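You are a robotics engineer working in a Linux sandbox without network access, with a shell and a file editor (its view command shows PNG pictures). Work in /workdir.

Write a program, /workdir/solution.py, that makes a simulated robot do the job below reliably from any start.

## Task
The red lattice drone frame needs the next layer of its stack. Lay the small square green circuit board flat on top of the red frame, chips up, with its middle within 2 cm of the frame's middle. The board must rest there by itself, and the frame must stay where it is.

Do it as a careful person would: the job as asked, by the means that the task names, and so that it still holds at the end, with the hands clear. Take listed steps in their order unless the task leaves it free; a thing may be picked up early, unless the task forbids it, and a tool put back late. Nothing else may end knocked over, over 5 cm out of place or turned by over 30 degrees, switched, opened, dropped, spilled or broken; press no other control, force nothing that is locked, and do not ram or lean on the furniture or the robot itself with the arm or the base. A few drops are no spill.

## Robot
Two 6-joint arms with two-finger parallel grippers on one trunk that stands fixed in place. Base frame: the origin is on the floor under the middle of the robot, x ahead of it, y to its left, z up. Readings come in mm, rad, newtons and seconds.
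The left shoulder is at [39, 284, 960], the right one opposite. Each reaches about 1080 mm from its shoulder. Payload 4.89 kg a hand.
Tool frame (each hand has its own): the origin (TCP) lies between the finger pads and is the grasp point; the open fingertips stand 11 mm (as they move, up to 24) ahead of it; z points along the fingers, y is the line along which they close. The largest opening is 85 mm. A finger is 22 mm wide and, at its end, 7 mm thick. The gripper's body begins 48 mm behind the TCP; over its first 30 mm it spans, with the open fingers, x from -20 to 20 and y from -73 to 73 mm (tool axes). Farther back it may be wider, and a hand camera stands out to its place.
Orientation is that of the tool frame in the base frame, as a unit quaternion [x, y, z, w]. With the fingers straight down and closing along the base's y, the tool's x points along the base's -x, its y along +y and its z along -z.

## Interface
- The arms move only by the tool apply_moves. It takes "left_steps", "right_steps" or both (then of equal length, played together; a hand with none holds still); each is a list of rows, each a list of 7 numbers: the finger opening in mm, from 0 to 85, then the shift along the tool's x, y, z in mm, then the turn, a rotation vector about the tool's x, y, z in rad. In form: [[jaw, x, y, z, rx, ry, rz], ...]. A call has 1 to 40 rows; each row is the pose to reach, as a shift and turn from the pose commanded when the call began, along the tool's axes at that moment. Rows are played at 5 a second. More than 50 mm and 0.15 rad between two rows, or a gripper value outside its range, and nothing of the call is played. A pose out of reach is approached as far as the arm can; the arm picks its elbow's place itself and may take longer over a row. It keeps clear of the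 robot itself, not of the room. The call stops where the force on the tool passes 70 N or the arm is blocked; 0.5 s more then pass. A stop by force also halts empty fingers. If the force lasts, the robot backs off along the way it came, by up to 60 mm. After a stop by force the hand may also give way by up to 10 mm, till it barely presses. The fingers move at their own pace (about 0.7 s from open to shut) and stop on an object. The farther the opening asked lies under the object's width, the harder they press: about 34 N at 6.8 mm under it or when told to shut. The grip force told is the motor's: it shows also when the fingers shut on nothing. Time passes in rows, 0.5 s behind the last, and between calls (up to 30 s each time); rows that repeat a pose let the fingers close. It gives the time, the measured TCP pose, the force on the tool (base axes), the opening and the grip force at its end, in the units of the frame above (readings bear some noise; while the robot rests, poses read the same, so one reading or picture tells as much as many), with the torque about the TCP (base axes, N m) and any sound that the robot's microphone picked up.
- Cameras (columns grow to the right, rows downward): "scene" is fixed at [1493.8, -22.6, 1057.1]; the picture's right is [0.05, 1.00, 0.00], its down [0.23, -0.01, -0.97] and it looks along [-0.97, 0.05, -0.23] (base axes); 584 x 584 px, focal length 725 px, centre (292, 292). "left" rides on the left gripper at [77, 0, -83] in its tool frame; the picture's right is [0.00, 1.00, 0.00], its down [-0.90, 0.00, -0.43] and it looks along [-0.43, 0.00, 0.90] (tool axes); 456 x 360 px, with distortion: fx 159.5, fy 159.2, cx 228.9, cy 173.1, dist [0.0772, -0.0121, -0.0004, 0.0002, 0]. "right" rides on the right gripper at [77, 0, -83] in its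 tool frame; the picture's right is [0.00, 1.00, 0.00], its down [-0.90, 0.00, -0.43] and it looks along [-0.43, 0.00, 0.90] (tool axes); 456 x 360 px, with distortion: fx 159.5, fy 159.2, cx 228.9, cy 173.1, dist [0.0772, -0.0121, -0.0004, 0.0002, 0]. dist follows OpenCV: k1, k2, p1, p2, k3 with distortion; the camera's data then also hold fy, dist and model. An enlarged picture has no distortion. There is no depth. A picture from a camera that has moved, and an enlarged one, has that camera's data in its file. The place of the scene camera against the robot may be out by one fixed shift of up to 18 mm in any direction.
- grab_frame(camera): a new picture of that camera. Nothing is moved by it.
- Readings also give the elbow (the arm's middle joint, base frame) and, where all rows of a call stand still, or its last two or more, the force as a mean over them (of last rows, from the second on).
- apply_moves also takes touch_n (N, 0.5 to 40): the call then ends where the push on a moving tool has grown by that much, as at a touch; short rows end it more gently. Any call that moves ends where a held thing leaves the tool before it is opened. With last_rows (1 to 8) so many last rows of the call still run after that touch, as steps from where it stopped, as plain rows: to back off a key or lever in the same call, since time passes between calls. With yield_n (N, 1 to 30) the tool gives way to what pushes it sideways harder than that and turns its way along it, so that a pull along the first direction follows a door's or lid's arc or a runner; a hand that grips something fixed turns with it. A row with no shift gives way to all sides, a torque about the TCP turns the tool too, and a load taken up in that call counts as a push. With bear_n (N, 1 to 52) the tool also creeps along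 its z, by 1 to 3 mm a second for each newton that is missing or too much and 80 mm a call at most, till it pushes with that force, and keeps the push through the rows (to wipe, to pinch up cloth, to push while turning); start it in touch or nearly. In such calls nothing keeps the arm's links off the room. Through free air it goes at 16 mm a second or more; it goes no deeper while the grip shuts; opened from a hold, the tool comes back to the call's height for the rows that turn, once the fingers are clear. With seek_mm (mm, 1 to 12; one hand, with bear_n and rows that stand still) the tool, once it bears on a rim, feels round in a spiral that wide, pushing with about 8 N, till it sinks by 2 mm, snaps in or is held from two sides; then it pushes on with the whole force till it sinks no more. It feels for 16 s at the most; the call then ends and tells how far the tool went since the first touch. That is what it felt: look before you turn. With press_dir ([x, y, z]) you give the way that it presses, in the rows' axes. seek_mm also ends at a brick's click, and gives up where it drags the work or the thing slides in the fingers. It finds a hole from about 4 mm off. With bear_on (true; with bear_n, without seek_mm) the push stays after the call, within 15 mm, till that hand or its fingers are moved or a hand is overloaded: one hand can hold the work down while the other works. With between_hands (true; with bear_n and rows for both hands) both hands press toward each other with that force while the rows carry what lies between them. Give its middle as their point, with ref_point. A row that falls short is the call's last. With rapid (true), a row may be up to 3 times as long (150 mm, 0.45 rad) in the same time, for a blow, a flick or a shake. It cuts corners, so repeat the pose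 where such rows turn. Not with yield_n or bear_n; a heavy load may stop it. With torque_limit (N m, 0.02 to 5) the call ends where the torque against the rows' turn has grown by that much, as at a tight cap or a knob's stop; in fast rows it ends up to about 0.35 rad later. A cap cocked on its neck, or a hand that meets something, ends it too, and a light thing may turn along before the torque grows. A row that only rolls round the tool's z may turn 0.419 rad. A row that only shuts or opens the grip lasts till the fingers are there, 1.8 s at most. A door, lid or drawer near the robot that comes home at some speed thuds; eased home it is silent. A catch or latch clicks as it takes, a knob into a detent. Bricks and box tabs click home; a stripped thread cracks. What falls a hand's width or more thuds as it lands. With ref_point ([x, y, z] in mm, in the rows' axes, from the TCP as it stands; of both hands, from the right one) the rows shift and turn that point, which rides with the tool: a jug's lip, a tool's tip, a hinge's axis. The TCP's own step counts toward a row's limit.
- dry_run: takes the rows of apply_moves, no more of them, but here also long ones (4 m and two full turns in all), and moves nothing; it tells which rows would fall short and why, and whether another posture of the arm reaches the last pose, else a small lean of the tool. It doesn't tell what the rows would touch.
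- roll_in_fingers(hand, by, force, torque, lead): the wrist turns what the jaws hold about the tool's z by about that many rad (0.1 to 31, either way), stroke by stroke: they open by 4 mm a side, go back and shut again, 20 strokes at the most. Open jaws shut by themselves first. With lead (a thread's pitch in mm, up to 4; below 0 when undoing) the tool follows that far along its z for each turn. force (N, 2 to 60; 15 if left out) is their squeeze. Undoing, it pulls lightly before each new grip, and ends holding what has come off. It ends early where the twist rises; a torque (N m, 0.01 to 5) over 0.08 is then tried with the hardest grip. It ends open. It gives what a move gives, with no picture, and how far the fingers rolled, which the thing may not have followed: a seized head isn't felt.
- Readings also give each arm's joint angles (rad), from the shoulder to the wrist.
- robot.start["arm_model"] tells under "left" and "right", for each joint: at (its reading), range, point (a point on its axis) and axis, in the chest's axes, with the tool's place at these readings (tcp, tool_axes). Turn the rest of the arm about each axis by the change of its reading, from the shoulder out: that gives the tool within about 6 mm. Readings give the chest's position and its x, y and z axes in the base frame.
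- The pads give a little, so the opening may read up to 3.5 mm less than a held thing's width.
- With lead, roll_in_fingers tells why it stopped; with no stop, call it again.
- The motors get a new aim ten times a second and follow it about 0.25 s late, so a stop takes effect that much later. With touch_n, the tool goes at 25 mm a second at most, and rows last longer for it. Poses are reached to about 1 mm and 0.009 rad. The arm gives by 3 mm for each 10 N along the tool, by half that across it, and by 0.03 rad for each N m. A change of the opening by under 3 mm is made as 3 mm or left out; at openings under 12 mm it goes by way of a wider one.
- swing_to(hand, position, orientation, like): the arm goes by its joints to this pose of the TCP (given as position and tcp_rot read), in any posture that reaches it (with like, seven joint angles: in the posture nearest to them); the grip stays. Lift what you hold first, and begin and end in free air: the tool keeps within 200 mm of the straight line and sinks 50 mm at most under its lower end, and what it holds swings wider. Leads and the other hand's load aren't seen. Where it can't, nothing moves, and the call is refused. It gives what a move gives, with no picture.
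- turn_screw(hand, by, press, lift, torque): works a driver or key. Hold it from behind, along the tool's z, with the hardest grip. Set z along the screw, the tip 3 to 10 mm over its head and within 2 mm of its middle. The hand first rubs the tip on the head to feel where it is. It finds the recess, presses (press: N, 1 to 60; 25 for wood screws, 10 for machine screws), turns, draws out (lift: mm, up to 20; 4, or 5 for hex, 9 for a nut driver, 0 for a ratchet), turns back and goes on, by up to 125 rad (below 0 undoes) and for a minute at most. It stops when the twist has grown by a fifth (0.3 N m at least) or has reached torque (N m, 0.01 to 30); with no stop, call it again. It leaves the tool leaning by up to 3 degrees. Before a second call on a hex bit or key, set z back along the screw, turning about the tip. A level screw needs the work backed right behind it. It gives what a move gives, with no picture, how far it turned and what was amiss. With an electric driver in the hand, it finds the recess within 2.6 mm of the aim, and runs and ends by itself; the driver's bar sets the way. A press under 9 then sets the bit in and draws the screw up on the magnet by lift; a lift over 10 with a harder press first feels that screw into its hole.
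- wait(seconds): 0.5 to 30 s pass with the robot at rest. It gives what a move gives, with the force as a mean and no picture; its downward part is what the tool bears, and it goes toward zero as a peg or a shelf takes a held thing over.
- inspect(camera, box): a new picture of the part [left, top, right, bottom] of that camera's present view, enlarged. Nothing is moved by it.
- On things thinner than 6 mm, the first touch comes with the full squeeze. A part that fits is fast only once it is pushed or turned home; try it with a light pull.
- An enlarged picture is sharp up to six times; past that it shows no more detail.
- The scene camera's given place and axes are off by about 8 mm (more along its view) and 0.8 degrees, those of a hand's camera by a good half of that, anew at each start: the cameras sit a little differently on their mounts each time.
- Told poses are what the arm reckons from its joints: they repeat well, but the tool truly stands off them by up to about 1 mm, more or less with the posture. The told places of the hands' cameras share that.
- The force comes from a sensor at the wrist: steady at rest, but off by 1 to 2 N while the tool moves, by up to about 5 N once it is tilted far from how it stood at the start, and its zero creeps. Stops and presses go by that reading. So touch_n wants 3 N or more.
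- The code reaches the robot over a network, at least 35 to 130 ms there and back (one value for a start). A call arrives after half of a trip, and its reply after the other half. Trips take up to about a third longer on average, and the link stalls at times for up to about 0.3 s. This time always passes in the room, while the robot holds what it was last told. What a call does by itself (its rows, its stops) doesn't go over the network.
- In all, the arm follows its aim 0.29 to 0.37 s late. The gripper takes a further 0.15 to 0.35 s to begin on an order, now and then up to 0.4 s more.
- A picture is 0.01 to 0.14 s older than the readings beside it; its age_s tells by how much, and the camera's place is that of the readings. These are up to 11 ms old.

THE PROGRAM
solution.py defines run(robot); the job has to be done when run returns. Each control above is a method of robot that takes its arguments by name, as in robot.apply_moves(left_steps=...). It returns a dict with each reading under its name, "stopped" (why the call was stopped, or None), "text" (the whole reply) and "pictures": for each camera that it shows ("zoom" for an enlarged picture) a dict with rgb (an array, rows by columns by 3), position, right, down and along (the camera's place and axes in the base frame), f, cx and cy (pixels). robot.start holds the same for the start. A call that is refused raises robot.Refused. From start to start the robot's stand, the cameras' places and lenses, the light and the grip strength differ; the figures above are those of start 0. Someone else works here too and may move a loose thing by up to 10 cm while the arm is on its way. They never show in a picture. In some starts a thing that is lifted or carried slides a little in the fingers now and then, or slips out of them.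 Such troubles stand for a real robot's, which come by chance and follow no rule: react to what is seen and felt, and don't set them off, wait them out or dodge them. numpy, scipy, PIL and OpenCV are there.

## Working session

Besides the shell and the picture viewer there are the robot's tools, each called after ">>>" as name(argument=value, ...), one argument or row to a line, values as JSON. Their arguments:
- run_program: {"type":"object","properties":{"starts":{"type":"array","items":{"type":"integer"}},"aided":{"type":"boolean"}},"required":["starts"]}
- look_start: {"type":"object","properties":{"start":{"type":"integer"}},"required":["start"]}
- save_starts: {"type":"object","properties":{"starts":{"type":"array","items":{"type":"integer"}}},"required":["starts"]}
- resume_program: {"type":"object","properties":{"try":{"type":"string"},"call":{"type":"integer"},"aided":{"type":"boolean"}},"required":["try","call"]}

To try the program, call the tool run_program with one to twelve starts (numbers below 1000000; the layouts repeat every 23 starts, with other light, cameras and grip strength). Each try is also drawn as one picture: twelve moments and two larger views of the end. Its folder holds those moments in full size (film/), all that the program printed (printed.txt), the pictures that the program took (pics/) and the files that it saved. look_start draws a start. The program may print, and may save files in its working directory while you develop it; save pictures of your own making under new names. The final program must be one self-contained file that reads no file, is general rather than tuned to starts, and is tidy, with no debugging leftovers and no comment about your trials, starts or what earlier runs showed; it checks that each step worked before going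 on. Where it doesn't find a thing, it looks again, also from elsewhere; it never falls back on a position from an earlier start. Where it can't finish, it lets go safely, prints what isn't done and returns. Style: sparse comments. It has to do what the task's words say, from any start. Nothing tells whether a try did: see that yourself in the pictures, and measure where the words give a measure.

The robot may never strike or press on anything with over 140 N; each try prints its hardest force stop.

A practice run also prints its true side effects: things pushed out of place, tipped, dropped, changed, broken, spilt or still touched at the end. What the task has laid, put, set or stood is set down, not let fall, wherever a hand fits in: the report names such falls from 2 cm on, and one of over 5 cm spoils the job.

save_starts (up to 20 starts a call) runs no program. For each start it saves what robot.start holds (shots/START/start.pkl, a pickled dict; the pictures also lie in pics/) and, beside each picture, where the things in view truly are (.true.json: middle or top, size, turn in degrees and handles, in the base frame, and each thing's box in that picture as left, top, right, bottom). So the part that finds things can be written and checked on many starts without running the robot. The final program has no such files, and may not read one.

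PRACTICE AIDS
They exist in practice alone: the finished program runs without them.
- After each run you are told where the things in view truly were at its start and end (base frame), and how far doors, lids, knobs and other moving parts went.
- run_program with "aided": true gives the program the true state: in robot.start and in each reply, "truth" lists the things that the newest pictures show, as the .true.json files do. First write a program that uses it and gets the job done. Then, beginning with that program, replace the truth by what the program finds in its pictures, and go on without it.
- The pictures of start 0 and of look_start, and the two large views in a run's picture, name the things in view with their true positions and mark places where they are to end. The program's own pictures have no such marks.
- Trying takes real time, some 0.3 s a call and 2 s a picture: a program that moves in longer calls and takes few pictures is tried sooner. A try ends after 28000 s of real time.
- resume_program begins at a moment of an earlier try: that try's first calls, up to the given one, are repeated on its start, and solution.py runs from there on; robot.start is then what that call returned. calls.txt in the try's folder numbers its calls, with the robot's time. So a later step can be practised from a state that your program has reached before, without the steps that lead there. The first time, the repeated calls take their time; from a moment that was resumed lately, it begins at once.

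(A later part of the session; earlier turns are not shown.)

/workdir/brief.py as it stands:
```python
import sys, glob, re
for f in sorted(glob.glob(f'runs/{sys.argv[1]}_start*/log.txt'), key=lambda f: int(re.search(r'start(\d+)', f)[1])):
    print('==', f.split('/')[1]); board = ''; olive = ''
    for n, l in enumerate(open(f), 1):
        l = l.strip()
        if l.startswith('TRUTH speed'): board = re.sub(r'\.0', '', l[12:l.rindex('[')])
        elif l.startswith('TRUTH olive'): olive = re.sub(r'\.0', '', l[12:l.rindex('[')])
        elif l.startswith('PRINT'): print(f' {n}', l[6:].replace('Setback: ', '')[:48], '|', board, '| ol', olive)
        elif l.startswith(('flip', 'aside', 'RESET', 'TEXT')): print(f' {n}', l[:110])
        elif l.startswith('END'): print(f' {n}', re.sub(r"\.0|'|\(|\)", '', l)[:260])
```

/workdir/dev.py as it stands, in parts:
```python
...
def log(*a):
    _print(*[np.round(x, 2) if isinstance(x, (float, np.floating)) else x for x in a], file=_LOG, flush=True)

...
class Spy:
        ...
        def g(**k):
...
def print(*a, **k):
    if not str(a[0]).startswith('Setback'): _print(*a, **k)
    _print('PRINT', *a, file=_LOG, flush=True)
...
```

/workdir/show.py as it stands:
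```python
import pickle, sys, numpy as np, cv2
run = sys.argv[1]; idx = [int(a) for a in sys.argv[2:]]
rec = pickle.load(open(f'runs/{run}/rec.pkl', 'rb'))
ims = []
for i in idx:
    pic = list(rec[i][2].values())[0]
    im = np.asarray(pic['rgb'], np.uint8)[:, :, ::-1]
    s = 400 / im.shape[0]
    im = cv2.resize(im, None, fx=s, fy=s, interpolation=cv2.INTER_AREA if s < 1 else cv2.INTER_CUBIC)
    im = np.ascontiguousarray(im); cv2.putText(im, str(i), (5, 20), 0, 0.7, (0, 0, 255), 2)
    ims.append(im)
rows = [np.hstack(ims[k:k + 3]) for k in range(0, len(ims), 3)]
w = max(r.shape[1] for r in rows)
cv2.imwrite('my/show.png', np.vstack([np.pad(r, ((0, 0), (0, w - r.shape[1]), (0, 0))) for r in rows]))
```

```bash
cd /workdir && python brief.py 014 | cut -c1-150; grep -h -E "^(grasp|calibrated|depth|lay|set down|seated)" runs/014_start*/log.txt | cut -c1-120; grep "^play" runs/014_start12/log.txt | cut -c1-130
```

```text
== 014_start0
 73 Done: the board lies on top of the frame. | [869, 122, 791] -45 1  | ol 
 74 END 55.7 {speed: [869, 122, 791], -45, 1, red p: [875, 121, 769], 0, 0, black: [675, -55, 766], -6, 0, faile: [771, 120, 757], 0, 0, actio: [732, 
== 014_start1
 73 Done: the board lies on top of the frame. | [869, 222, 791] 46 1  | ol 
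 74 END 60 {speed: [869, 222, 791], 46, 1, red p: [875, 221, 769], 0, 0, black: [675, 45, 766], -6, 0, faile: [771, 220, 757], 0, 0, actio: [732, 134,
== 014_start10
 75 Done: the board lies on top of the frame. | [869, 223, 791] -45 1  | ol 
 76 END 54.2 {speed: [869, 223, 791], -45, 1, red p: [875, 221, 769], 0, 0, faile: [771, 220, 757], 0, 0, actio: [732, 134, 762], -20, 0, black: [675,
== 014_start12
 74 Done: the board lies on top of the frame. | [870, 121, 791] -44 1  | ol 
 75 END 70.4 {speed: [870, 121, 791], -44, 1, red p: [875, 121, 769], 0, 0, black: [675, -55, 766], -6, 0, faile: [771, 120, 757], 0, 0, actio: [732, 
== 014_start13
 69 Done: the board lies on top of the frame. | [869, 222, 791] -44 1  | ol 
 70 END 51.6 {speed: [869, 222, 791], -44, 1, red p: [875, 221, 769], 0, 0, faile: [771, 220, 757], 0, 0, black: [675, 45, 766], -6, 0, actio: [732, 1
grasp left 3.95 0.04 [ 815.7 -201.9  764. ] [ -0.4 -24.    0. ]
depth -6.01 True
calibrated 749.3 [-1.5 -1.8 -3.3]
lay 0.17 [865.  128.4 814.5]
lay 0.17 [865.2 126.2 814.5]
lay 0.17 [865.2 126.2 814.5]
set down [-0.2  0.1 -0.9] 0.17 True
seated [-5.1  3.  38.3]
grasp left 1.22 0.0 [ 817.1 -101.1  763. ] [-89.8  -8.    0. ]
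depth -7.67 True
calibrated 749.32 [-0.7  2.5 -5.1]
lay 0.07 [865.6 219.4 813.3]
lay -0.76 [867.3 224.1 814.2]
lay -0.71 [867.5 224.1 814.1]
set down [-0.2  0.1 -2. ] 0.0 True
seated [-4.9  2.9 38.8]
grasp left 1.15 0.08 [827.5 -97.9 762.7] [ 0.1 -8.   0. ]
depth -8.12 True
calibrated 749.46 [-0.8 -4.4 -5.8]
lay -0.32 [875.9 226.7 813.9]
lay -0.19 [872.3 220.3 813.8]
lay -0.38 [872.7 220.2 814. ]
set down [-0.6  0.3 -1.3] 0.0 True
seated [-5.3  3.7 37.8]
grasp right 5.02 0.0 [ 820.  -198.5  773.3] [ 89.1 -24.    0. ]
depth 4.26 True
calibrated 749.34 [2.6 1.7 5.9]
lay -0.52 [865.5 125.5 815.3]
lay -0.32 [867.4 119.6 815.1]
lay -0.49 [867.7 119.4 815.3]
set down [ 0.4 -0.1 -1.3] -0.0 True
seated [-4.4  1.4 38.5]
grasp left 1.08 0.0 [ 824.  -100.7  767.3] [ 0.5 -8.   0. ]
depth -4.49 True
calibrated 749.43 [-0.3 -0.2 -1.9]
lay -0.1 [873.7 222.3 813.7]
lay -0.21 [871.6 220.6 813.8]
lay -0.14 [871.6 220.7 813.7]
set down [-0.1 -0.1 -1.1] -0.0 True
seated [-4.8  3.1 38. ]
play right [ 547.1 -238.5 1024.2] [ 547.1 -238.  1023.7] 85.2 [0.1, 0.8, -0.3] 4 1.5 
play right [ 510.  -479.8 1024.2] [ 510.1 -479.9 1024.4] 85.2 [0.1, 0.6, 0.1] 10 4.1 
play left [ 787.7  128.8 1024.2] [ 787.7  129.3 1024.5] 85.2 [-0.1, -0.1, -0.7] 10 6.7 
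play left [ 749.  -159.7  881. ] [ 749.  -160.1  880.2] 85.2 [0.8, 0.2, -0.3] 13 10.4 
play left [ 775.1 -127.   881. ] [ 775.2 -126.8  881.3] 85.2 [0.2, 0.1, 0.3] 21 15.5 
play left [642.6 176.7 952.8] [643.6 177.1 954.1] 85.2 [0.3, 0.5, -0.4] 16 19.5 
play left [ 510.   480.2 1024.2] [ 509.8  479.9 1025.1] 85.2 [0.5, 0.7, -0.2] 16 23.3 
play right [ 820.1 -196.5  851. ] [ 819.8 -196.4  851.1] 64.4 [-0.5, 0.4, 0.4] 21 28.1 
play right [ 820.1 -196.5  820.9] [ 820.8 -196.6  821.1] 64.4 [-0.5, 0.0, -0.2] 3 29.4 
play right [ 821.8 -200.6  822.2] [ 821.3 -201.   822.5] 64.4 [-0.8, 0.4, -0.1] 3 30.8 
play right [ 821.6 -200.7  750. ] [ 821.3 -201.1  770.7] 64.4 [-0.5, 0.3, 1.7] 29 36.1 stopped in row 23 (right hand): the force o
play right [ 821.3 -203.   774.6] [ 821.7 -202.5  774.8] 41.6 [-0.8, 0.7, 0.0] 6 38.5 
play right [ 821.7 -202.5  786.8] [ 821.1 -202.   786.5] 41.6 [-1.0, 0.4, -0.1] 3 39.9 
play right [ 821.1 -202.   824.3] [ 821.1 -202.   824. ] 41.6 [-0.7, 0.3, 0.0] 3 41.3 
play right [865.5 125.5 824.3] [864.8 125.2 825. ] 41.6 [-1.1, 1.1, -0.7] 18 45.5 
play right [867.4 119.6 824.2] [867.9 119.6 824. ] 41.6 [-1.2, 0.6, -0.9] 3 47.1 
play right [867.7 119.4 809.3] [868.1 119.3 814. ] 41.6 [-1.3, 0.7, -0.6] 5 49.4 stopped in row 5 (right hand): the force on the t
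play right [868.1 119.3 814. ] [868.1 119.3 814.1] 54.8 [-1.2, 0.8, -0.6] 6 51.6 
play right [868.  119.3 839.1] [868.  119.2 839. ] 54.8 [-1.1, 0.0, -0.8] 3 52.8 
play right [868.  119.2 849.3] [867.9 119.3 849.2] 54.8 [-1.0, 0.4, -0.8] 3 54.0 
play right [ 510.  -479.8 1024.2] [ 509.3 -479.3 1025.9] 85.2 [0.0, 0.7, 0.0] 28 60.3 
play left [862.6 122.8 879.3] [862.1 122.2 878.9] 85.2 [0.6, 0.4, 0.5] 21 65.1 
play left [ 510.   480.2 1024.2] [ 510.8  482.  1022.3] 85.2 [0.6, -0.1, -0.3] 21 70.4 
```

```bash
cd /workdir && sed -i 's/^INJECT = .*/INJECT = 230/; s/^REPEAT = .*/REPEAT = 4/' dev.py && cat vision.py main.py dev.py > solution.py
```

```text
(no output)
```

>>> run_program(
  starts=[0,1,2,3,4,5],
  aided=true,
)

```text
start 0: the program ran to its end; ended at 710 s after 492 calls; force stops 0; side effects: speed controller board was let fall 5 cm into its place; picture: runs/015_start0/film.png
truly, at the start (base frame, mm): speed controller board middle [820.0, -200.0, 753.0], turned 0.0 degrees; red printed frame middle [875.0, 121.0, 769.0], turned 0.0 degrees; hex driver middle [535.0, 221.0, 759.0], turned 92.0 degrees; nut driver middle [500.0, 202.0, 759.0], turned 86.0 degrees; hex driver middle [570.0, 231.0, 759.0], turned 88.0 degrees; black case lid middle [653.0, -191.0, 761.0], turned to 180.0 degrees (shut 0.0, open 180.0); nut tray middle [525.0, 370.0, 758.0], turned 0.0 degrees; black case zip middle [627.0, 21.0, 770.0], slid to 0.0 (shut 0.0, open 98.0); kitchen scale tare button middle [508.0, 453.0, 769.0], slid to -0.0 (shut 0.0, open 2.0); rolled wrist strap middle [702.0, -99.0, 762.0], turned -6.0 degrees; grey case zip middle [782.0, 235.0, 771.0], slid to -0.0 (shut 0.0, open 143.0); black case middle [675.0, -55.0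, 766.0], turned -6.0 degrees; failed print middle [771.0, 120.0, 757.0], turned 0.0 degrees; record button middle [735.0, 24.0, 771.0], slid to -0.0 (shut 0.0, open 2.0); action camera middle [732.0, 34.0, 762.0], turned -20.0 degrees; kitchen scale middle [570.0, 495.0, 759.0], turned -90.0 degrees
truly, at the end (base frame, mm): speed controller board middle [851.0, -6.0, 753.0], turned 3.0 degrees; red printed frame middle [875.0, 123.0, 769.0], turned -1.0 degrees; propeller nut middle [921.0, -19.0, 787.0], turned -3.0 degrees; anticlockwise green propeller middle [927.0, -32.0, 780.0], turned -3.0 degrees; rear left motor middle [921.0, -20.0, 772.0], turned to -2.8 degrees (shut 0.0, open 360.0); olive printed frame middle [817.0, -61.0, 762.0], turned -13.0 degrees; record button middle [735.0, 24.0, 771.0], slid to -0.0 (shut 0.0, open 2.0); action camera middle [732.0, 34.0, 762.0], turned -20.0 degrees; lens hood middle [704.0, -46.0, 765.0], turned -6.0 degrees; failed print middle [771.0, 120.0, 757.0], turned 0.0 degrees; rolled wrist strap middle [702.0, -99.0, 762.0], turned -6.0 degrees; propeller nut middle [1054.0, -19.0, 787.0], turned 0.0 degrees; large quadcopter middle [973.0, -118.0, 780.0], turned -3.0 degrees; black case middle [675.0, -55.0, 766.0], turned -6.0 degrees; propeller nut middle [907.0, -209.0, 787.0], turned 0.0 degrees; clockwise green propeller middle [1039.0, -17.0, 780.0], turned 0.0 degrees
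truly, parts that move: black case lid turns from 0 (shut) to 180 (open) degrees: 180 at the start, 180 to 180 on the way, 180 at the end; black case zip slides from 0 (shut) to 98 (open) mm: 0 at the start, 0 to 0 on the way, 0 at the end; kitchen scale tare button slides from 0 (shut) to 2 (open) mm: -0 at the start, -0 to -0 on the way, -0 at the end; grey case zip slides from 0 (shut) to 143 (open) mm: -0 at the start, -0 to -0 on the way, -0 at the end; record button slides from 0 (shut) to 2 (open) mm: -0 at the start, -0 to -0 on the way, -0 at the end; rear right ducted propeller turns from 0 (shut) to 360 (open) degrees: 0 at the start, 0 to 0 on the way, 0 at the end; front right ducted propeller turns from 0 (shut) to 360 (open) degrees: 0 at the start, 0 to 0 on the way, 0 at the end; front left yellow propeller turns from 0 (shut) to 360 (open) degrees: 0 at the start, 0 to 0 on the way, 0 at the end
Not done: the board is not on the frame.
Not done: the board is not on the frame.
Not done: the board is not on the frame.
Not done: the board is not on the frame.

start 1: the program ran to its end; ended at 1294 s after 847 calls; force stops 0; side effects: none; picture: runs/015_start1/film.png
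truly, at the start (base frame, mm): speed controller board middle [820.0, -100.0, 753.0], turned 0.0 degrees; red printed frame middle [875.0, 221.0, 769.0], turned 0.0 degrees; black case lid middle [653.0, -91.0, 761.0], turned to 180.0 degrees (shut 0.0, open 180.0); hex driver middle [570.0, 331.0, 759.0], turned 88.0 degrees; hex driver middle [535.0, 321.0, 759.0], turned 92.0 degrees; nut driver middle [500.0, 302.0, 759.0], turned 86.0 degrees; rolled wrist strap middle [702.0, 1.0, 762.0], turned -6.0 degrees; black case zip middle [627.0, 121.0, 770.0], slid to 0.0 (shut 0.0, open 98.0); black case middle [675.0, 45.0, 766.0], turned -6.0 degrees; nut tray middle [525.0, 470.0, 758.0], turned 0.0 degrees; lens hood middle [704.0, 54.0, 765.0], turned -6.0 degrees; grey case zip middle [782.0, 335.0, 771.0], slid to -0.0 (shut 0.0, open 143.0); failed print middle [771.0, 220.0, 757.0], turned 0.0 degrees; action camera middle [732.0, 134.0, 762.0], turned -20.0 degrees; olive printed frame middle [824.0, 22.0, 762.0], turned 0.0 degrees; propeller nut middle [907.0, -109.0, 787.0], turned 0.0 degrees
truly, at the end (base frame, mm): speed controller board middle [873.0, 227.0, 791.0], turned -135.0 degrees; red printed frame middle [878.0, 225.0, 769.0], turned 0.0 degrees; kitchen scale tare button middle [508.0, 553.0, 769.0], slid to -0.0 (shut 0.0, open 2.0); nut tray middle [525.0, 470.0, 758.0], turned 0.0 degrees; kitchen scale middle [570.0, 595.0, 759.0], turned -90.0 degrees; hex driver middle [570.0, 331.0, 759.0], turned 88.0 degrees; hex driver middle [535.0, 321.0, 759.0], turned 92.0 degrees; nut driver middle [500.0, 302.0, 759.0], turned 86.0 degrees; flight battery middle [595.0, 730.0, 765.0], turned 90.0 degrees; flight battery middle [525.0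, 750.0, 765.0], turned 90.0 degrees; grey case zip middle [782.0, 335.0, 771.0], slid to -0.0 (shut 0.0, open 143.0); rear left ducted propeller middle [847.0, 460.0, 780.0], turned to 0.0 degrees (shut 0.0, open 360.0); rear right ducted propeller middle [846.0, 381.0, 780.0], turned to 0.0 degrees (shut 0.0, open 360.0); grey case middle [853.0, 428.0, 767.0], turned 1.0 degrees; ducted mini drone middle [869.0, 420.0, 783.0], turned -1.0 degrees; grey case lid middle [851.0, 607.0, 760.0], turned to 180.0 degrees (shut 0.0, open 180.0)
truly, parts that move: black case lid turns from 0 (shut) to 180 (open) degrees: 180 at the start, 180 to 180 on the way, 180 at the end; black case zip slides from 0 (shut) to 98 (open) mm: 0 at the start, 0 to 0 on the way, 0 at the end; grey case zip slides from 0 (shut) to 143 (open) mm: -0 at the start, -0 to -0 on the way, -0 at the end; kitchen scale tare button slides from 0 (shut) to 2 (open) mm: -0 at the start, -0 to -0 on the way, -0 at the end; rear right ducted propeller turns from 0 (shut) to 360 (open) degrees: 0 at the start, 0 to 0 on the way, 0 at the end; rear left ducted propeller turns from 0 (shut) to 360 (open) degrees: 0 at the start, 0 to 0 on the way, 0 at the end; front right ducted propeller turns from 0 (shut) to 360 (open) degrees: 0 at the start, 0 to 0 on the way, 0 at the end; rear left motor turns from 0 (shut) to 360 (open) degrees: -0 at the start, -0 to -0 on the way, -0 at the end
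Done: the board lies on top of the frame.
Done: the board lies on top of the frame.
Done: the board lies on top of the frame.
Done: the board lies on top of the frame.

start 2: the program ran to its end; ended at 902 s after 582 calls; force stops 0; side effects: failed print was pushed out of place; picture: runs/015_start2/film.png
truly, at the start (base frame, mm): speed controller board middle [820.0, -150.0, 753.0], turned 0.0 degrees; red printed frame middle [875.0, 171.0, 769.0], turned 0.0 degrees; hex driver middle [570.0, 281.0, 759.0], turned 88.0 degrees; hex driver middle [535.0, 271.0, 759.0], turned 92.0 degrees; nut driver middle [500.0, 252.0, 759.0], turned 86.0 degrees; nut tray middle [525.0, 420.0, 758.0], turned 0.0 degrees; black case zip middle [627.0, 71.0, 770.0], slid to 0.0 (shut 0.0, open 98.0); grey case zip middle [782.0, 285.0, 771.0], slid to -0.0 (shut 0.0, open 143.0); failed print middle [771.0, 170.0, 757.0], turned 0.0 degrees; action camera middle [732.0, 84.0, 762.0], turned -20.0 degrees; kitchen scale tare button middle [508.0, 503.0, 769.0], slid to -0.0 (shut 0.0, open 2.0); rear right ducted propeller middle [846.0, 331.0, 780.0], turned to 0.0 degrees (shut 0.0, open 360.0); kitchen scale middle [570.0, 545.0, 759.0], turned -90.0 degrees; black case middle [675.0, -5.0, 766.0], turned -6.0 degrees; lens hood middle [704.0, 4.0, 765.0], turned -6.0 degrees; rear left ducted propeller middle [847.0, 410.0, 780.0], turned to 0.0 degrees (shut 0.0, open 360.0)
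truly, at the end (base frame, mm): speed controller board middle [881.0, 176.0, 791.0], turned -45.0 degrees; red printed frame middle [886.0, 174.0, 769.0], turned 0.0 degrees; nut tray middle [525.0, 420.0, 758.0], turned 0.0 degrees; kitchen scale middle [570.0, 545.0, 759.0], turned -90.0 degrees; flight battery middle [595.0, 680.0, 765.0], turned 90.0 degrees; flight battery middle [525.0, 700.0, 765.0], turned 90.0 degrees; hex driver middle [570.0, 281.0, 759.0], turned 88.0 degrees; hex driver middle [535.0, 271.0, 759.0], turned 92.0 degrees; nut driver middle [500.0, 252.0, 759.0], turned 86.0 degrees; flight battery middle [665.0, 720.0, 765.0], turned 90.0 degrees; grey case zip middle [782.0, 285.0, 771.0], slid to -0.0 (shut 0.0, open 143.0); rear left ducted propeller middle [847.0, 410.0, 780.0], turned to 0.0 degrees (shut 0.0, open 360.0); grey case lid middle [851.0, 557.0, 760.0], turned to 180.0 degrees (shut 0.0, open 180.0); rear right ducted propeller middle [846.0, 331.0, 780.0], turned to 0.0 degrees (shut 0.0, open 360.0); grey case middle [853.0, 378.0, 767.0], turned 1.0 degrees; black case lid middle [653.0, -141.0, 761.0], turned to 180.0 degrees (shut 0.0, open 180.0)
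truly, parts that move: black case zip slides from 0 (shut) to 98 (open) mm: 0 at the start, 0 to 0 on the way, 0 at the end; grey case zip slides from 0 (shut) to 143 (open) mm: -0 at the start, -0 to -0 on the way, -0 at the end; kitchen scale tare button slides from 0 (shut) to 2 (open) mm: -0 at the start, -0 to -0 on the way, -0 at the end; rear right ducted propeller turns from 0 (shut) to 360 (open) degrees: 0 at the start, 0 to 0 on the way, 0 at the end; rear left ducted propeller turns from 0 (shut) to 360 (open) degrees: 0 at the start, 0 to 0 on the way, 0 at the end; front right ducted propeller turns from 0 (shut) to 360 (open) degrees: 0 at the start, 0 to 0 on the way, 0 at the end; rear left motor turns from 0 (shut) to 360 (open) degrees: -0 at the start, -0 to -0 on the way, -0 at the end; front left yellow propeller turns from 0 (shut) to 360 (open) degrees: 0 at the start, 0 to 0 on the way, 0 at the end
Done: the board lies on top of the frame.
Done: the board lies on top of the frame.
Done: the board lies on top of the frame.
Done: the board lies on top of the frame.

start 3: the program ran to its end; ended at 768 s after 507 calls; force stops 0; side effects: none; picture: runs/015_start3/film.png
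truly, at the start (base frame, mm): speed controller board middle [820.0, -200.0, 753.0], turned 0.0 degrees; red printed frame middle [875.0, 121.0, 769.0], turned 0.0 degrees; black case lid middle [653.0, -191.0, 761.0], turned to 180.0 degrees (shut 0.0, open 180.0); rolled wrist strap middle [702.0, -99.0, 762.0], turned -6.0 degrees; propeller nut middle [907.0, -209.0, 787.0], turned 0.0 degrees; clockwise green propeller middle [917.0, -204.0, 780.0], turned 0.0 degrees; rear right motor middle [907.0, -209.0, 772.0], turned to 0.0 degrees (shut 0.0, open 360.0); black case middle [675.0, -55.0, 766.0], turned -6.0 degrees; lens hood middle [704.0, -46.0, 765.0], turned -6.0 degrees; olive printed frame middle [824.0, -78.0, 762.0], turned 0.0 degrees; rear right ducted propeller middle [846.0, 281.0, 780.0], turned to 0.0 degrees (shut 0.0, open 360.0); hex driver middle [570.0, 231.0, 759.0], turned 88.0 degrees; rear left ducted propeller middle [847.0, 360.0, 780.0], turned to 0.0 degrees (shut 0.0, open 360.0); hex driver middle [535.0, 221.0, 759.0], turned 92.0 degrees; nut tray middle [525.0, 370.0, 758.0], turned 0.0 degrees; ducted mini drone middle [869.0, 320.0, 783.0], turned -1.0 degrees
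truly, at the end (base frame, mm): speed controller board middle [878.0, 127.0, 791.0], turned -47.0 degrees; red printed frame middle [878.0, 117.0, 769.0], turned 3.0 degrees; hex driver middle [570.0, 231.0, 759.0], turned 88.0 degrees; hex driver middle [535.0, 221.0, 759.0], turned 92.0 degrees; nut driver middle [500.0, 202.0, 759.0], turned 86.0 degrees; black case lid middle [653.0, -191.0, 761.0], turned to 180.0 degrees (shut 0.0, open 180.0); rear left ducted propeller middle [847.0, 360.0, 780.0], turned to 0.0 degrees (shut 0.0, open 360.0)
truly, parts that move: black case lid turns from 0 (shut) to 180 (open) degrees: 180 at the start, 180 to 180 on the way, 180 at the end; rear right motor turns from 0 (shut) to 360 (open) degrees: 0 at the start, 0 to 0 on the way, 0 at the end; rear right ducted propeller turns from 0 (shut) to 360 (open) degrees: 0 at the start, 0 to 0 on the way, 0 at the end; rear left ducted propeller turns from 0 (shut) to 360 (open) degrees: 0 at the start, 0 to 0 on the way, 0 at the end; front right ducted propeller turns from 0 (shut) to 360 (open) degrees: 0 at the start, 0 to 0 on the way, 0 at the end; front left ducted propeller turns from 0 (shut) to 360 (open) degrees: 0 at the start, 0 to 0 on the way, 0 at the end; kitchen scale tare button slides from 0 (shut) to 2 (open) mm: -0 at the start, -0 to -0 on the way, -0 at the end; record button slides from 0 (shut) to 2 (open) mm: -0 at the start, -0 to -0 on the way, -0 at the end
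Done: the board lies on top of the frame.
Done: the board lies on top of the frame.
Done: the board lies on top of the frame.
Done: the board lies on top of the frame.

start 4: the program ran to its end; ended at 1259 s after 849 calls; force stops 0; side effects: speed controller board was let fall 5 cm into its place; picture: runs/015_start4/film.png
truly, at the start (base frame, mm): speed controller board middle [820.0, -100.0, 753.0], turned 0.0 degrees; red printed frame middle [875.0, 221.0, 769.0], turned 0.0 degrees; hex driver middle [570.0, 331.0, 759.0], turned 88.0 degrees; grey case zip middle [782.0, 335.0, 771.0], slid to -0.0 (shut 0.0, open 143.0); hex driver middle [535.0, 321.0, 759.0], turned 92.0 degrees; failed print middle [771.0, 220.0, 757.0], turned 0.0 degrees; black case lid middle [653.0, -91.0, 761.0], turned to 180.0 degrees (shut 0.0, open 180.0); black case zip middle [627.0, 121.0, 770.0], slid to 0.0 (shut 0.0, open 98.0); nut driver middle [500.0, 302.0, 759.0], turned 86.0 degrees; record button middle [735.0, 124.0, 771.0], slid to -0.0 (shut 0.0, open 2.0); rear right ducted propeller middle [846.0, 381.0, 780.0], turned to 0.0 degrees (shut 0.0, open 360.0); action camera middle [732.0, 134.0, 762.0], turned -20.0 degrees; ducted mini drone middle [869.0, 420.0, 783.0], turned -1.0 degrees; nut tray middle [525.0, 470.0, 758.0], turned 0.0 degrees; grey case middle [853.0, 428.0, 767.0], turned 1.0 degrees; front right ducted propeller middle [901.0, 381.0, 780.0], turned to 0.0 degrees (shut 0.0, open 360.0)
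truly, at the end (base frame, mm): speed controller board middle [866.0, 115.0, 753.0], turned -2.0 degrees; red printed frame middle [879.0, 237.0, 769.0], turned -2.0 degrees; hex driver middle [570.0, 331.0, 759.0], turned 88.0 degrees; hex driver middle [535.0, 321.0, 759.0], turned 92.0 degrees; grey case zip middle [782.0, 335.0, 771.0], slid to -0.0 (shut 0.0, open 143.0); rear right ducted propeller middle [846.0, 381.0, 780.0], turned to 0.0 degrees (shut 0.0, open 360.0); grey case middle [853.0, 428.0, 767.0], turned 1.0 degrees; ducted mini drone middle [869.0, 420.0, 783.0], turned -1.0 degrees; failed print middle [771.0, 220.0, 757.0], turned 0.0 degrees; black case zip middle [627.0, 121.0, 770.0], slid to 0.0 (shut 0.0, open 98.0)
truly, parts that move: grey case zip slides from 0 (shut) to 143 (open) mm: -0 at the start, -0 to -0 on the way, -0 at the end; black case lid turns from 0 (shut) to 180 (open) degrees: 180 at the start, 180 to 180 on the way, 180 at the end; black case zip slides from 0 (shut) to 98 (open) mm: 0 at the start, 0 to 0 on the way, 0 at the end; record button slides from 0 (shut) to 2 (open) mm: -0 at the start, -0 to -0 on the way, -0 at the end; rear right ducted propeller turns from 0 (shut) to 360 (open) degrees: 0 at the start, 0 to 0 on the way, 0 at the end; front right ducted propeller turns from 0 (shut) to 360 (open) degrees: 0 at the start, 0 to 0 on the way, 0 at the end; rear left motor turns from 0 (shut) to 360 (open) degrees: -0 at the start, -3.5 to 1.5 on the way, -3.1 at the end; front left yellow propeller turns from 0 (shut) to 360 (open) degrees: 0 at the start, 0 to 0 on the way, 0 at the end
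Not done: the board is not on the frame.
Not done: the board is not on the frame.
Not done: the board is not on the frame.
Not done: the board is not on the frame.

start 5: the program ran to its end; ended at 1438 s after 974 calls; force stops 0; side effects: none; picture: runs/015_start5/film.png
truly, at the start (base frame, mm): speed controller board middle [820.0, -150.0, 753.0], turned 0.0 degrees; red printed frame middle [875.0, 171.0, 769.0], turned 0.0 degrees; hex driver middle [570.0, 281.0, 759.0], turned 88.0 degrees; grey case zip middle [782.0, 285.0, 771.0], slid to -0.0 (shut 0.0, open 143.0); hex driver middle [535.0, 271.0, 759.0], turned 92.0 degrees; failed print middle [771.0, 170.0, 757.0], turned 0.0 degrees; black case zip middle [627.0, 71.0, 770.0], slid to 0.0 (shut 0.0, open 98.0); nut driver middle [500.0, 252.0, 759.0], turned 86.0 degrees; action camera middle [732.0, 84.0, 762.0], turned -20.0 degrees; rear right ducted propeller middle [846.0, 331.0, 780.0], turned to 0.0 degrees (shut 0.0, open 360.0); nut tray middle [525.0, 420.0, 758.0], turned 0.0 degrees; black case lid middle [653.0, -141.0, 761.0], turned to 180.0 degrees (shut 0.0, open 180.0); lens hood middle [704.0, 4.0, 765.0], turned -6.0 degrees; grey case middle [853.0, 378.0, 767.0], turned 1.0 degrees; rear left ducted propeller middle [847.0, 410.0, 780.0], turned to 0.0 degrees (shut 0.0, open 360.0); ducted mini drone middle [869.0, 370.0, 783.0], turned -1.0 degrees
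truly, at the end (base frame, mm): speed controller board middle [881.0, 204.0, 791.0], turned 33.0 degrees; red printed frame middle [885.0, 202.0, 769.0], turned -12.0 degrees; nut tray middle [525.0, 420.0, 758.0], turned 0.0 degrees; kitchen scale middle [570.0, 545.0, 759.0], turned -90.0 degrees; flight battery middle [595.0, 680.0, 765.0], turned 90.0 degrees; flight battery middle [525.0, 700.0, 765.0], turned 90.0 degrees; hex driver middle [570.0, 281.0, 759.0], turned 88.0 degrees; hex driver middle [535.0, 271.0, 759.0], turned 92.0 degrees; nut driver middle [500.0, 252.0, 759.0], turned 86.0 degrees; flight battery middle [665.0, 720.0, 765.0], turned 90.0 degrees; grey case zip middle [782.0, 285.0, 771.0], slid to -0.0 (shut 0.0, open 143.0); rear left ducted propeller middle [847.0, 410.0, 780.0], turned to 0.0 degrees (shut 0.0, open 360.0); grey case lid middle [851.0, 557.0, 760.0], turned to 180.0 degrees (shut 0.0, open 180.0); rear right ducted propeller middle [846.0, 331.0, 780.0], turned to 0.0 degrees (shut 0.0, open 360.0); grey case middle [853.0, 378.0, 767.0], turned 1.0 degrees
truly, parts that move: grey case zip slides from 0 (shut) to 143 (open) mm: -0 at the start, -0 to -0 on the way, -0 at the end; black case zip slides from 0 (shut) to 98 (open) mm: 0 at the start, 0 to 0 on the way, 0 at the end; rear right ducted propeller turns from 0 (shut) to 360 (open) degrees: 0 at the start, 0 to 0 on the way, 0 at the end; black case lid turns from 0 (shut) to 180 (open) degrees: 180 at the start, 180 to 180 on the way, 180 at the end; rear left ducted propeller turns from 0 (shut) to 360 (open) degrees: 0 at the start, 0 to 0 on the way, 0 at the end; front right ducted propeller turns from 0 (shut) to 360 (open) degrees: 0 at the start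, 0 to 0 on the way, 0 at the end; front left ducted propeller turns from 0 (shut) to 360 (open) degrees: 0 at the start, 0 to 0 on the way, 0 at the end; rear right motor turns from 0 (shut) to 360 (open) degrees: 0 at the start, 0 to 0 on the way, 0 at the end
Done: the board lies on top of the frame.
Not done: the board is not on the frame.
Done: the board lies on top of the frame.
Done: the board lies on top of the frame.
```

```bash
cd /workdir && python brief.py 015 | cut -c1-135 | grep -v "^ *[0-9]* END" | awk '{k=$0; sub(/^ [0-9]+ /,"",k); if (k==p) {c++} else { if (c) print "   (x" c+1 ")"; c=0; print }; p=k }' | head -120
```

```text
== 015_start0
 48 the board left the fingers | [852, -6, 753] 4 0  | ol [824, -79, 762] -5 2 
 74 a finger met something beside the board | [852, -6, 753] 4 0  | ol [824, -79, 762] -5 2 
   (x2)
 120 the fingers did not close on the board's edges | [852, -6, 753] 4 0  | ol [821, -63, 762] -7 1 
 147 the fingers did not close on the board's edges | [852, -6, 753] 4 0  | ol [819, -68, 763] -13 4 
 174 the fingers did not close on the board's edges | [852, -6, 753] 4 0  | ol [819, -57, 765] -13 9 
 201 the fingers did not close on the board's edges | [852, -6, 753] 4 0  | ol [819, -64, 763] -9 3 
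 227 the fingers did not close on the board's edges | [852, -6, 753] 4 0  | ol [820, -52, 765] -12 9 
 251 a finger met something beside the board | [852, -6, 753] 4 0  | ol [818, -60, 762] -13 2 
 278 the fingers did not close on the board's edges | [851, -6, 753] 3 0  | ol [828, -60, 765] -18 9 
 305 the fingers did not close on the board's edges | [851, -6, 753] 3 0  | ol [820, -63, 763] -15 3 
 312 Not done: the board is not on the frame. | [851, -6, 753] 3 0  | ol [820, -66, 762] -19 2 
 314 RESET
 333 reset setback a finger met something beside the  | [851, -6, 753] 3 0  | ol [820, -66, 762] -19 2 
 334 RESET
 358 reset setback the fingers did not close on the b | [851, -6, 753] 3 0  | ol [823, -53, 765] -14 9 
 359 RESET
 384 reset setback a finger met something beside the  | [851, -6, 753] 3 0  | ol [822, -61, 765] -16 9 
 385 RESET
 413 reset setback the fingers did not close on the b | [851, -6, 753] 3 0  | ol [825, -53, 765] -8 9 
 418 TEXT left hand out of reach, approached as far as the arm can: row 7 (row 7: joint 3 at its end (1 is at the s
 420 the left hand did not get to its place | [851, -6, 753] 3 0  | ol [824, -55, 762] -8 2 
 422 TEXT left hand out of reach, approached as far as the arm can: row 1 (row 1: joint 3 at its end (1 is at the s
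 424 the left hand did not get to its place | [851, -6, 753] 3 0  | ol [824, -55, 762] -8 2 
 426 TEXT left hand out of reach, approached as far as the arm can: row 1 (row 1: joint 3 at its end (1 is at the s
 428 the left hand did not get to its place | [851, -6, 753] 3 0  | ol [824, -55, 762] -8 2 
 430 TEXT left hand out of reach, approached as far as the arm can: row 1 (row 1: joint 3 at its end (1 is at the s
 432 the left hand did not get to its place | [851, -6, 753] 3 0  | ol [824, -55, 762] -8 2 
 434 TEXT left hand out of reach, approached as far as the arm can: row 1 (row 1: joint 3 at its end (1 is at the s
 436 the left hand did not get to its place | [851, -6, 753] 3 0  | ol [824, -55, 762] -8 2 
 438 TEXT left hand out of reach, approached as far as the arm can: row 2 (row 2: joint 3 at its end (1 is at the s
 440 the left hand did not get to its place | [851, -6, 753] 3 0  | ol [824, -55, 762] -8 2 
 442 TEXT left hand out of reach, approached as far as the arm can: row 2 (row 2: joint 3 at its end (1 is at the s
 463 the board is not lying as it was seen | [851, -6, 753] 3 0  | ol [824, -55, 762] -8 2 
   (x4)
 515 Not done: the board is not on the frame. | [851, -6, 753] 3 0  | ol [824, -55, 762] -8 2 
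 517 RESET
 531 reset setback the board is not lying as it was s | [851, -6, 753] 3 0  | ol [824, -55, 762] -8 2 
 532 RESET
 551 reset setback a finger met something beside the  | [851, -6, 753] 3 0  | ol [823, -54, 764] -10 8 
 552 RESET
 575 reset setback a finger met something beside the  | [851, -6, 753] 3 0  | ol [819, -59, 765] -13 9 
 576 RESET
 593 reset setback the board is not lying as it was s | [851, -6, 753] 3 0  | ol [817, -61, 762] -13 2 
 597 TEXT left hand out of reach, approached as far as the arm can: row 5 (row 5: joint 3 at its end (1 is at the s
 599 the left hand did not get to its place | [851, -6, 753] 3 0  | ol [817, -61, 762] -13 2 
 601 TEXT left hand out of reach, approached as far as the arm can: row 2 (row 2: joint 3 at its end (1 is at the s
 603 the left hand did not get to its place | [851, -6, 753] 3 0  | ol [817, -61, 762] -13 2 
 605 TEXT left hand out of reach, approached as far as the arm can: row 2 (row 2: joint 3 at its end (1 is at the s
 607 the left hand did not get to its place | [851, -6, 753] 3 0  | ol [817, -61, 762] -13 2 
 609 TEXT left hand out of reach, approached as far as the arm can: row 1 (row 1: joint 3 at its end (1 is at the s
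 611 the left hand did not get to its place | [851, -6, 753] 3 0  | ol [817, -61, 762] -13 2 
 613 TEXT left hand out of reach, approached as far as the arm can: row 1 (row 1: joint 3 at its end (1 is at the s
 615 the left hand did not get to its place | [851, -6, 753] 3 0  | ol [817, -61, 762] -13 2 
 617 TEXT left hand out of reach, approached as far as the arm can: row 2 (row 2: joint 3 at its end (1 is at the s
 619 the left hand did not get to its place | [851, -6, 753] 3 0  | ol [817, -61, 762] -13 2 
 621 TEXT left hand out of reach, approached as far as the arm can: row 1 (row 1: joint 3 at its end (1 is at the s
 623 the left hand did not get to its place | [851, -6, 753] 3 0  | ol [817, -61, 762] -13 2 
 625 TEXT left hand out of reach, approached as far as the arm can: row 1 (row 1: joint 3 at its end (1 is at the s
 627 the left hand did not get to its place | [851, -6, 753] 3 0  | ol [817, -61, 762] -13 2 
 629 TEXT left hand out of reach, approached as far as the arm can: row 2 (row 2: joint 3 at its end (1 is at the s
 631 the left hand did not get to its place | [851, -6, 753] 3 0  | ol [817, -61, 762] -13 2 
 633 TEXT left hand out of reach, approached as far as the arm can: row 2 (row 2: joint 3 at its end (1 is at the s
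 656 the board is not lying as it was seen | [851, -6, 753] 3 0  | ol [817, -61, 762] -13 2 
 659 Not done: the board is not on the frame. | [851, -6, 753] 3 0  | ol [817, -61, 762] -13 2 
 661 RESET
 676 reset setback the board is not lying as it was s | [851, -6, 753] 3 0  | ol [817, -61, 762] -13 2 
 677 RESET
 693 reset setback the board is not lying as it was s | [851, -6, 753] 3 0  | ol [817, -61, 762] -13 2 
 694 RESET
 710 reset setback the board is not lying as it was s | [851, -6, 753] 3 0  | ol [817, -61, 762] -13 2 
 711 RESET
 728 reset setback the board is not lying as it was s | [851, -6, 753] 3 0  | ol [817, -61, 762] -13 2 
 732 TEXT left hand out of reach, approached as far as the arm can: row 4 (row 4: joint 3 at its end (1 is at the s
 734 the left hand did not get to its place | [851, -6, 753] 3 0  | ol [817, -61, 762] -13 2 
 736 TEXT left hand out of reach, approached as far as the arm can: row 2 (row 2: joint 3 at its end (1 is at the s
 738 the left hand did not get to its place | [851, -6, 753] 3 0  | ol [817, -61, 762] -13 2 
 740 TEXT left hand out of reach, approached as far as the arm can: row 2 (row 2: joint 3 at its end (1 is at the s
 742 the left hand did not get to its place | [851, -6, 753] 3 0  | ol [817, -61, 762] -13 2 
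 744 TEXT left hand out of reach, approached as far as the arm can: row 2 (row 2: joint 3 at its end (1 is at the s
 746 the left hand did not get to its place | [851, -6, 753] 3 0  | ol [817, -61, 762] -13 2 
 748 TEXT left hand out of reach, approached as far as the arm can: row 1 (row 1: joint 3 at its end (1 is at the s
 750 the left hand did not get to its place | [851, -6, 753] 3 0  | ol [817, -61, 762] -13 2 
 752 TEXT left hand out of reach, approached as far as the arm can: row 1 (row 1: joint 3 at its end (1 is at the s
 754 the left hand did not get to its place | [851, -6, 753] 3 0  | ol [817, -61, 762] -13 2 
 756 TEXT left hand out of reach, approached as far as the arm can: row 1 (row 1: joint 3 at its end (1 is at the s
 758 the left hand did not get to its place | [851, -6, 753] 3 0  | ol [817, -61, 762] -13 2 
 760 TEXT left hand out of reach, approached as far as the arm can: row 1 (row 1: joint 3 at its end (1 is at the s
 762 the left hand did not get to its place | [851, -6, 753] 3 0  | ol [817, -61, 762] -13 2 
 764 TEXT left hand out of reach, approached as far as the arm can: row 1 (row 1: joint 3 at its end (1 is at the s
 766 the left hand did not get to its place | [851, -6, 753] 3 0  | ol [817, -61, 762] -13 2 
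 768 TEXT left hand out of reach, approached as far as the arm can: row 1 (row 1: joint 3 at its end (1 is at the s
 770 the left hand did not get to its place | [851, -6, 753] 3 0  | ol [817, -61, 762] -13 2 
 771 TEXT left hand out of reach, approached as far as the arm can: row 2 (row 2: joint 3 at its end (1 is at the s
 773 the left hand did not get to its place | [851, -6, 753] 3 0  | ol [817, -61, 762] -13 2 
 774 Not done: the board is not on the frame. | [851, -6, 753] 3 0  | ol [817, -61, 762] -13 2 
== 015_start1
 43 the board left the fingers | [817, -101, 753] 6 0  | ol 
 66 a finger met something beside the board | [817, -101, 753] 6 0  | ol 
   (x2)
 120 the board left the fingers | [867, 211, 792] -45 2  | ol 
 132 Done: the board lies on top of the frame. | [867, 211, 792] -45 2  | ol 
 134 RESET
 160 aside [700. 210. 749.] [41.2] 1 0
 170 RESET
 196 aside [680. 220. 749.] [65.] 1 0
 207 RESET
 233 aside [680. 220. 749.] [65.] 1 0
 243 RESET
 268 aside [680. 220. 749.] [65.] 1 0
 271 reset setback the board left the fingers | [681, 218, 753] -47 0  | ol 
 316 the board left the fingers | [727, 196, 752] -42 176  | ol 
 350 aside [430.   90.  749.3] [141.4] 1 0
 356 the board left the fingers | [483, 106, 752] -39 176  | ol 
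 384 aside [430.   40.  749.3] [140.4] 1 0
 390 the board left the fingers | [472, 94, 752] -41 176  | ol 
 402 flip 86.06 [107.1]
 427 the board left the fingers | [488, 118, 752] -51 176  | ol 
 454 aside [380.   50.  749.3] [140.1] 1 0
```

```bash
cd /workdir && cat > brief.py <<'EOF'
import sys, glob, re
CODES = [('left the fingers', 'DROP'), ('finger met', 'met'), ('did not close', 'noclose'), ('not lying', 'notlying'), ('did not get', 'noplace'),
         ('not where', 'notwhere'), ('not found', 'notfound'), ('out of reach', 'unreach'), ('no free', 'nofree'), ('lined up', 'nolineup'),
         ('come to rest', 'norest'), ('no longer', 'framelost'), ('Not done', 'FAIL'), ('Done', 'OK')]
for f in sorted(glob.glob(f'runs/{sys.argv[1]}_start*/log.txt'), key=lambda f: int(re.search(r'start(\d+)', f)[1])):
    print('==', f.split('/')[1]); board = ''; out = []; reset = False; pend = None
    for n, l in enumerate(open(f), 1):
        l = l.strip()
        if l.startswith('TRUTH speed'): board = re.sub(r'\.0|,|\[|\]', '', l[12:l.rindex('[')]).strip()
        elif l.startswith('CYCLE'): reset = False; out = []
        elif l.startswith('RESET'): reset = True
        elif reset: continue
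        elif l.startswith('PRINT'):
            c = next((c for k, c in CODES if k in l), l[6:60])
            if c == 'DROP': c = f'\n    {n}:DROP({board})'
            if out and out[-1].split('*')[0] == c: out[-1] = c + '*' + str(int((out[-1].split('*') + ['1'])[1]) + 1)
            else: out.append(c)
        elif l.startswith(('flip', 'aside', 'nudge')): out.append(l.split()[0])
        elif l.startswith('END'):
            d = eval(l[l.index('{'):]); g = lambda k: ' '.join(f'{v:.0f}' for v in [*d[k][0], d[k][1], d[k][2]]) if k in d else '-'
            print('  ', ' '.join(out), f'| t={l.split()[1]} b={g("speed")} red={g("red p")} ol={g("olive")} fp={g("faile")}')
EOF
python brief.py 015 | cut -c1-230
```

```text
== 015_start0
   
    48:DROP(852 -6 753 4 0) met*2 noclose*5 met noclose*2 FAIL | t=327.1 b=851 -6 753 3 0 red=875 123 769 -1 0 ol=820 -66 762 -19 2 fp=771 120 757 0 0
   noplace*6 notlying*4 FAIL | t=506.6 b=851 -6 753 3 0 red=875 123 769 -1 0 ol=824 -55 762 -8 2 fp=771 120 757 0 0
   noplace*9 notlying FAIL | t=618.4 b=851 -6 753 3 0 red=875 123 769 -1 0 ol=817 -61 762 -13 2 fp=771 120 757 0 0
   noplace*11 FAIL | t=709.8 b=851 -6 753 3 0 red=875 123 769 -1 0 ol=817 -61 762 -13 2 fp=771 120 757 0 0
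== 015_start1
   
    43:DROP(817 -101 753 6 0) met*2 
    120:DROP(867 211 792 -45 2) OK | t=136.1 b=867 211 792 -45 2 red=875 221 769 0 0 ol=824 22 762 0 2 fp=771 220 757 0 0
   
    316:DROP(727 196 752 -42 176) aside 
    356:DROP(483 106 752 -39 176) aside 
    390:DROP(472 94 752 -41 176) flip 
    427:DROP(488 118 752 -51 176) aside flip 
    497:DROP(393 53 752 -69 176) flip 
    570:DROP(414 56 753 -64 0) 
    606:DROP(475 76 753 -61 0) 
    644:DROP(535 98 753 -55 0) 
    683:DROP(546 104 753 -53 0) 
    721:DROP(679 152 753 -48 0) OK | t=765.9 b=869 223 791 -44 1 red=875 221 769 1 0 ol=824 22 762 0 2 fp=772 221 757 0 0
   
    972:DROP(642 197 753 -35 0) 
    1001:DROP(640 197 753 -36 0) 
    1033:DROP(762 186 756 -22 6) OK | t=1050.2 b=872 226 791 -135 1 red=878 224 769 0 0 ol=824 22 762 0 2 fp=774 224 757 -1 0
   
    1293:DROP(633 237 753 -164 0) 
    1329:DROP(742 247 753 -154 0) OK | t=1294.0 b=873 227 791 -135 1 red=878 225 769 0 0 ol=824 22 762 0 2 fp=778 222 757 -1 0
== 015_start2
   
    45:DROP(827 -108 758 -24 14) aside 
    129:DROP(802 189 762 -30 26) OK | t=181.6 b=869 168 791 46 1 red=874 167 769 1 0 ol=824 -27 762 1 2 fp=711 161 757 40 0
   OK | t=375.1 b=872 170 791 46 1 red=876 169 769 1 0 ol=824 -27 762 1 2 fp=712 161 757 40 0
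   
    611:DROP(795 186 753 51 0) met OK | t=614.7 b=879 174 791 45 1 red=884 172 769 0 0 ol=824 -27 762 1 2 fp=712 161 757 40 0
   
    893:DROP(798 208 753 33 0) 
    932:DROP(800 196 753 -4 0) OK | t=901.5 b=881 176 791 -45 1 red=886 174 769 0 0 ol=824 -27 762 1 2 fp=712 161 757 40 0
== 015_start3
   OK | t=72.5 b=870 121 791 -45 1 red=875 121 769 0 0 ol=824 -78 762 0 2 fp=771 120 757 0 0
   
    269:DROP(786 175 755 -2 5) OK | t=297.5 b=872 124 791 -45 1 red=877 121 769 0 0 ol=824 -78 762 0 2 fp=770 120 757 0 0
   OK | t=486.2 b=875 127 791 -46 1 red=880 125 769 0 0 ol=824 -78 762 0 2 fp=770 120 757 0 0
   
    752:DROP(806 142 762 -41 25) noclose 
    822:DROP(795 175 756 -29 9) 
    857:DROP(878 127 791 -47 0) OK | t=767.9 b=878 127 791 -47 0 red=878 117 769 3 0 ol=824 -78 762 0 2 fp=758 116 757 27 0
== 015_start4
   
    47:DROP(866 115 753 -2 0) met*10 FAIL | t=274.3 b=866 115 753 -2 0 red=879 236 769 -2 0 ol=825 22 762 0 2 fp=771 220 757 0 0
   met*10 FAIL | t=578.6 b=866 115 753 -2 0 red=879 237 769 -2 0 ol=825 21 762 1 2 fp=771 220 757 0 0
   met*10 FAIL | t=916.5 b=866 115 753 -2 0 red=879 237 769 -2 0 ol=825 21 762 1 2 fp=771 220 757 0 0
   met*10 FAIL | t=1259.2 b=866 115 753 -2 0 red=879 237 769 -2 0 ol=825 21 762 1 2 fp=771 220 757 0 0
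== 015_start5
   
    50:DROP(864 37 753 40 0) met*2 OK | t=134.9 b=870 177 791 -47 1 red=875 174 769 -2 0 ol=822 -34 762 -14 2 fp=771 170 757 0 0
   
    364:DROP(794 174 758 33 12) met noclose met*8 FAIL | t=538.9 b=798 171 753 38 0 red=890 167 769 -6 0 ol=822 -34 762 -14 2 fp=749 157 757 12 0
   noclose*6 
    875:DROP(796 168 758 -10 12) OK | t=860.5 b=872 198 791 33 1 red=877 195 769 -12 0 ol=822 -34 762 -14 2 fp=735 153 757 0 0
   
    1117:DROP(770 177 757 -180 12) 
    1151:DROP(770 190 753 152 0) met*4 
    1266:DROP(774 188 758 -178 10) 
    1305:DROP(779 207 753 139 0) 
    1341:DROP(801 194 759 96 18) 
    1381:DROP(795 184 758 27 13) 
    1422:DROP(803 158 754 72 173) met*2 aside 
    1499:DROP(669 154 753 38 0) OK | t=1438.1 b=881 204 791 33 1 red=885 202 769 -12 0 ol=822 -34 762 -14 2 fp=734 153 757 0 0
```

```bash
cd /workdir && grep -c INJECTED runs/015_start*/log.txt | tr '\n' ' '; grep -c "left the fingers" runs/015_start*/log.txt | tr '\n' ' '; echo; sed -n 49,121p runs/015_start0/log.txt | grep -E "PIC|grasp|depth|PRINT|olive" | cut -c1-100 | head -40; echo; sed -n 48,140p runs/015_start4/log.txt | grep -E "PIC|grasp|depth|PRINT|red p" | cut -c1-100 | head -36
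```

```text
runs/015_start0/log.txt:1 runs/015_start1/log.txt:8 runs/015_start2/log.txt:5 runs/015_start3/log.txt:4 runs/015_start4/log.txt:1 runs/015_start5/log.txt:9 runs/015_start0/log.txt:1 runs/015_start1/log.txt:23 runs/015_start2/log.txt:5 runs/015_start3/log.txt:4 runs/015_start4/log.txt:1 runs/015_start5/log.txt:15 
    PIC 13 grab_frame
    PIC 14 grab_frame
    PIC 15 inspect
    PIC 16 inspect
    PIC 17 grab_frame
    PIC 18 inspect
grasp left 1.42 1.01 [855.3  -6.4 762.8] [-86.4   0.    0. ]
    PIC 19 inspect
    PIC 20 inspect
depth -38.98 True
PRINT Setback: a finger met something beside the board
    PIC 21 grab_frame
    PIC 22 inspect
    PIC 23 inspect
    PIC 24 grab_frame
    PIC 25 inspect
grasp left 2.86 1.33 [854.8   2.7 763. ] [-86.5   0.    0. ]
    PIC 26 inspect
    PIC 27 inspect
depth -39.05 True
PRINT Setback: a finger met something beside the board
    PIC 28 grab_frame
    PIC 29 inspect
    PIC 30 inspect
    PIC 31 grab_frame
    PIC 32 inspect
grasp left 1.94 1.72 [855.4  -6.4 762.7] [3.5 0.  0. ]
    PIC 33 inspect
    PIC 34 inspect
    TRUTH olive [824.0, -78.0, 764.0] -5.0 8 [737.0, 792.0]
depth -10.82 True
    TRUTH olive [821.0, -63.0, 762.0] -7.0 1 [747.0, 778.0]
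PRINT Setback: the fingers did not close on the board's edges
    TRUTH olive [819.0, -68.0, 762.0] -12.0 2 [745.0, 779.0]

    PIC 13 grab_frame
    PIC 14 grab_frame
    PIC 15 inspect
    PIC 16 inspect
    PIC 17 grab_frame
    PIC 18 inspect
grasp left 2.21 0.58 [868.9 123.6 767.6] [-92.6   0.    0. ]
    PIC 19 inspect
    PIC 20 inspect
depth -33.61 True
PRINT Setback: a finger met something beside the board
    PIC 21 grab_frame
    PIC 22 inspect
    PIC 23 inspect
    PIC 24 grab_frame
    PIC 25 inspect
grasp left 2.26 1.76 [868.3 114.8 767.7] [-92.6   0.    0. ]
    PIC 26 inspect
    PIC 27 inspect
depth -35.77 True
PRINT Setback: a finger met something beside the board
    PIC 28 grab_frame
    PIC 29 inspect
    PIC 30 inspect
    PIC 31 grab_frame
    PIC 32 inspect
grasp left 3.29 1.67 [868.  105.7 767.6] [-92.6   0.    0. ]
    PIC 33 inspect
    PIC 34 inspect
depth -35.53 True
PRINT Setback: a finger met something beside the board
    PIC 35 grab_frame
    PIC 36 inspect
    PIC 37 inspect
    PIC 38 grab_frame
    PIC 39 inspect
```

```bash
cd /workdir && python show.py 015_start0 16 18 20 && cp my/show.png my/a.png && python show.py 015_start4 16 18 20 && python -c "
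import cv2, numpy as np
a=cv2.imread('my/a.png'); b=cv2.imread('my/show.png'); cv2.imwrite('my/show.png', np.vstack([a,b]))"
```

```text
(no output)
```

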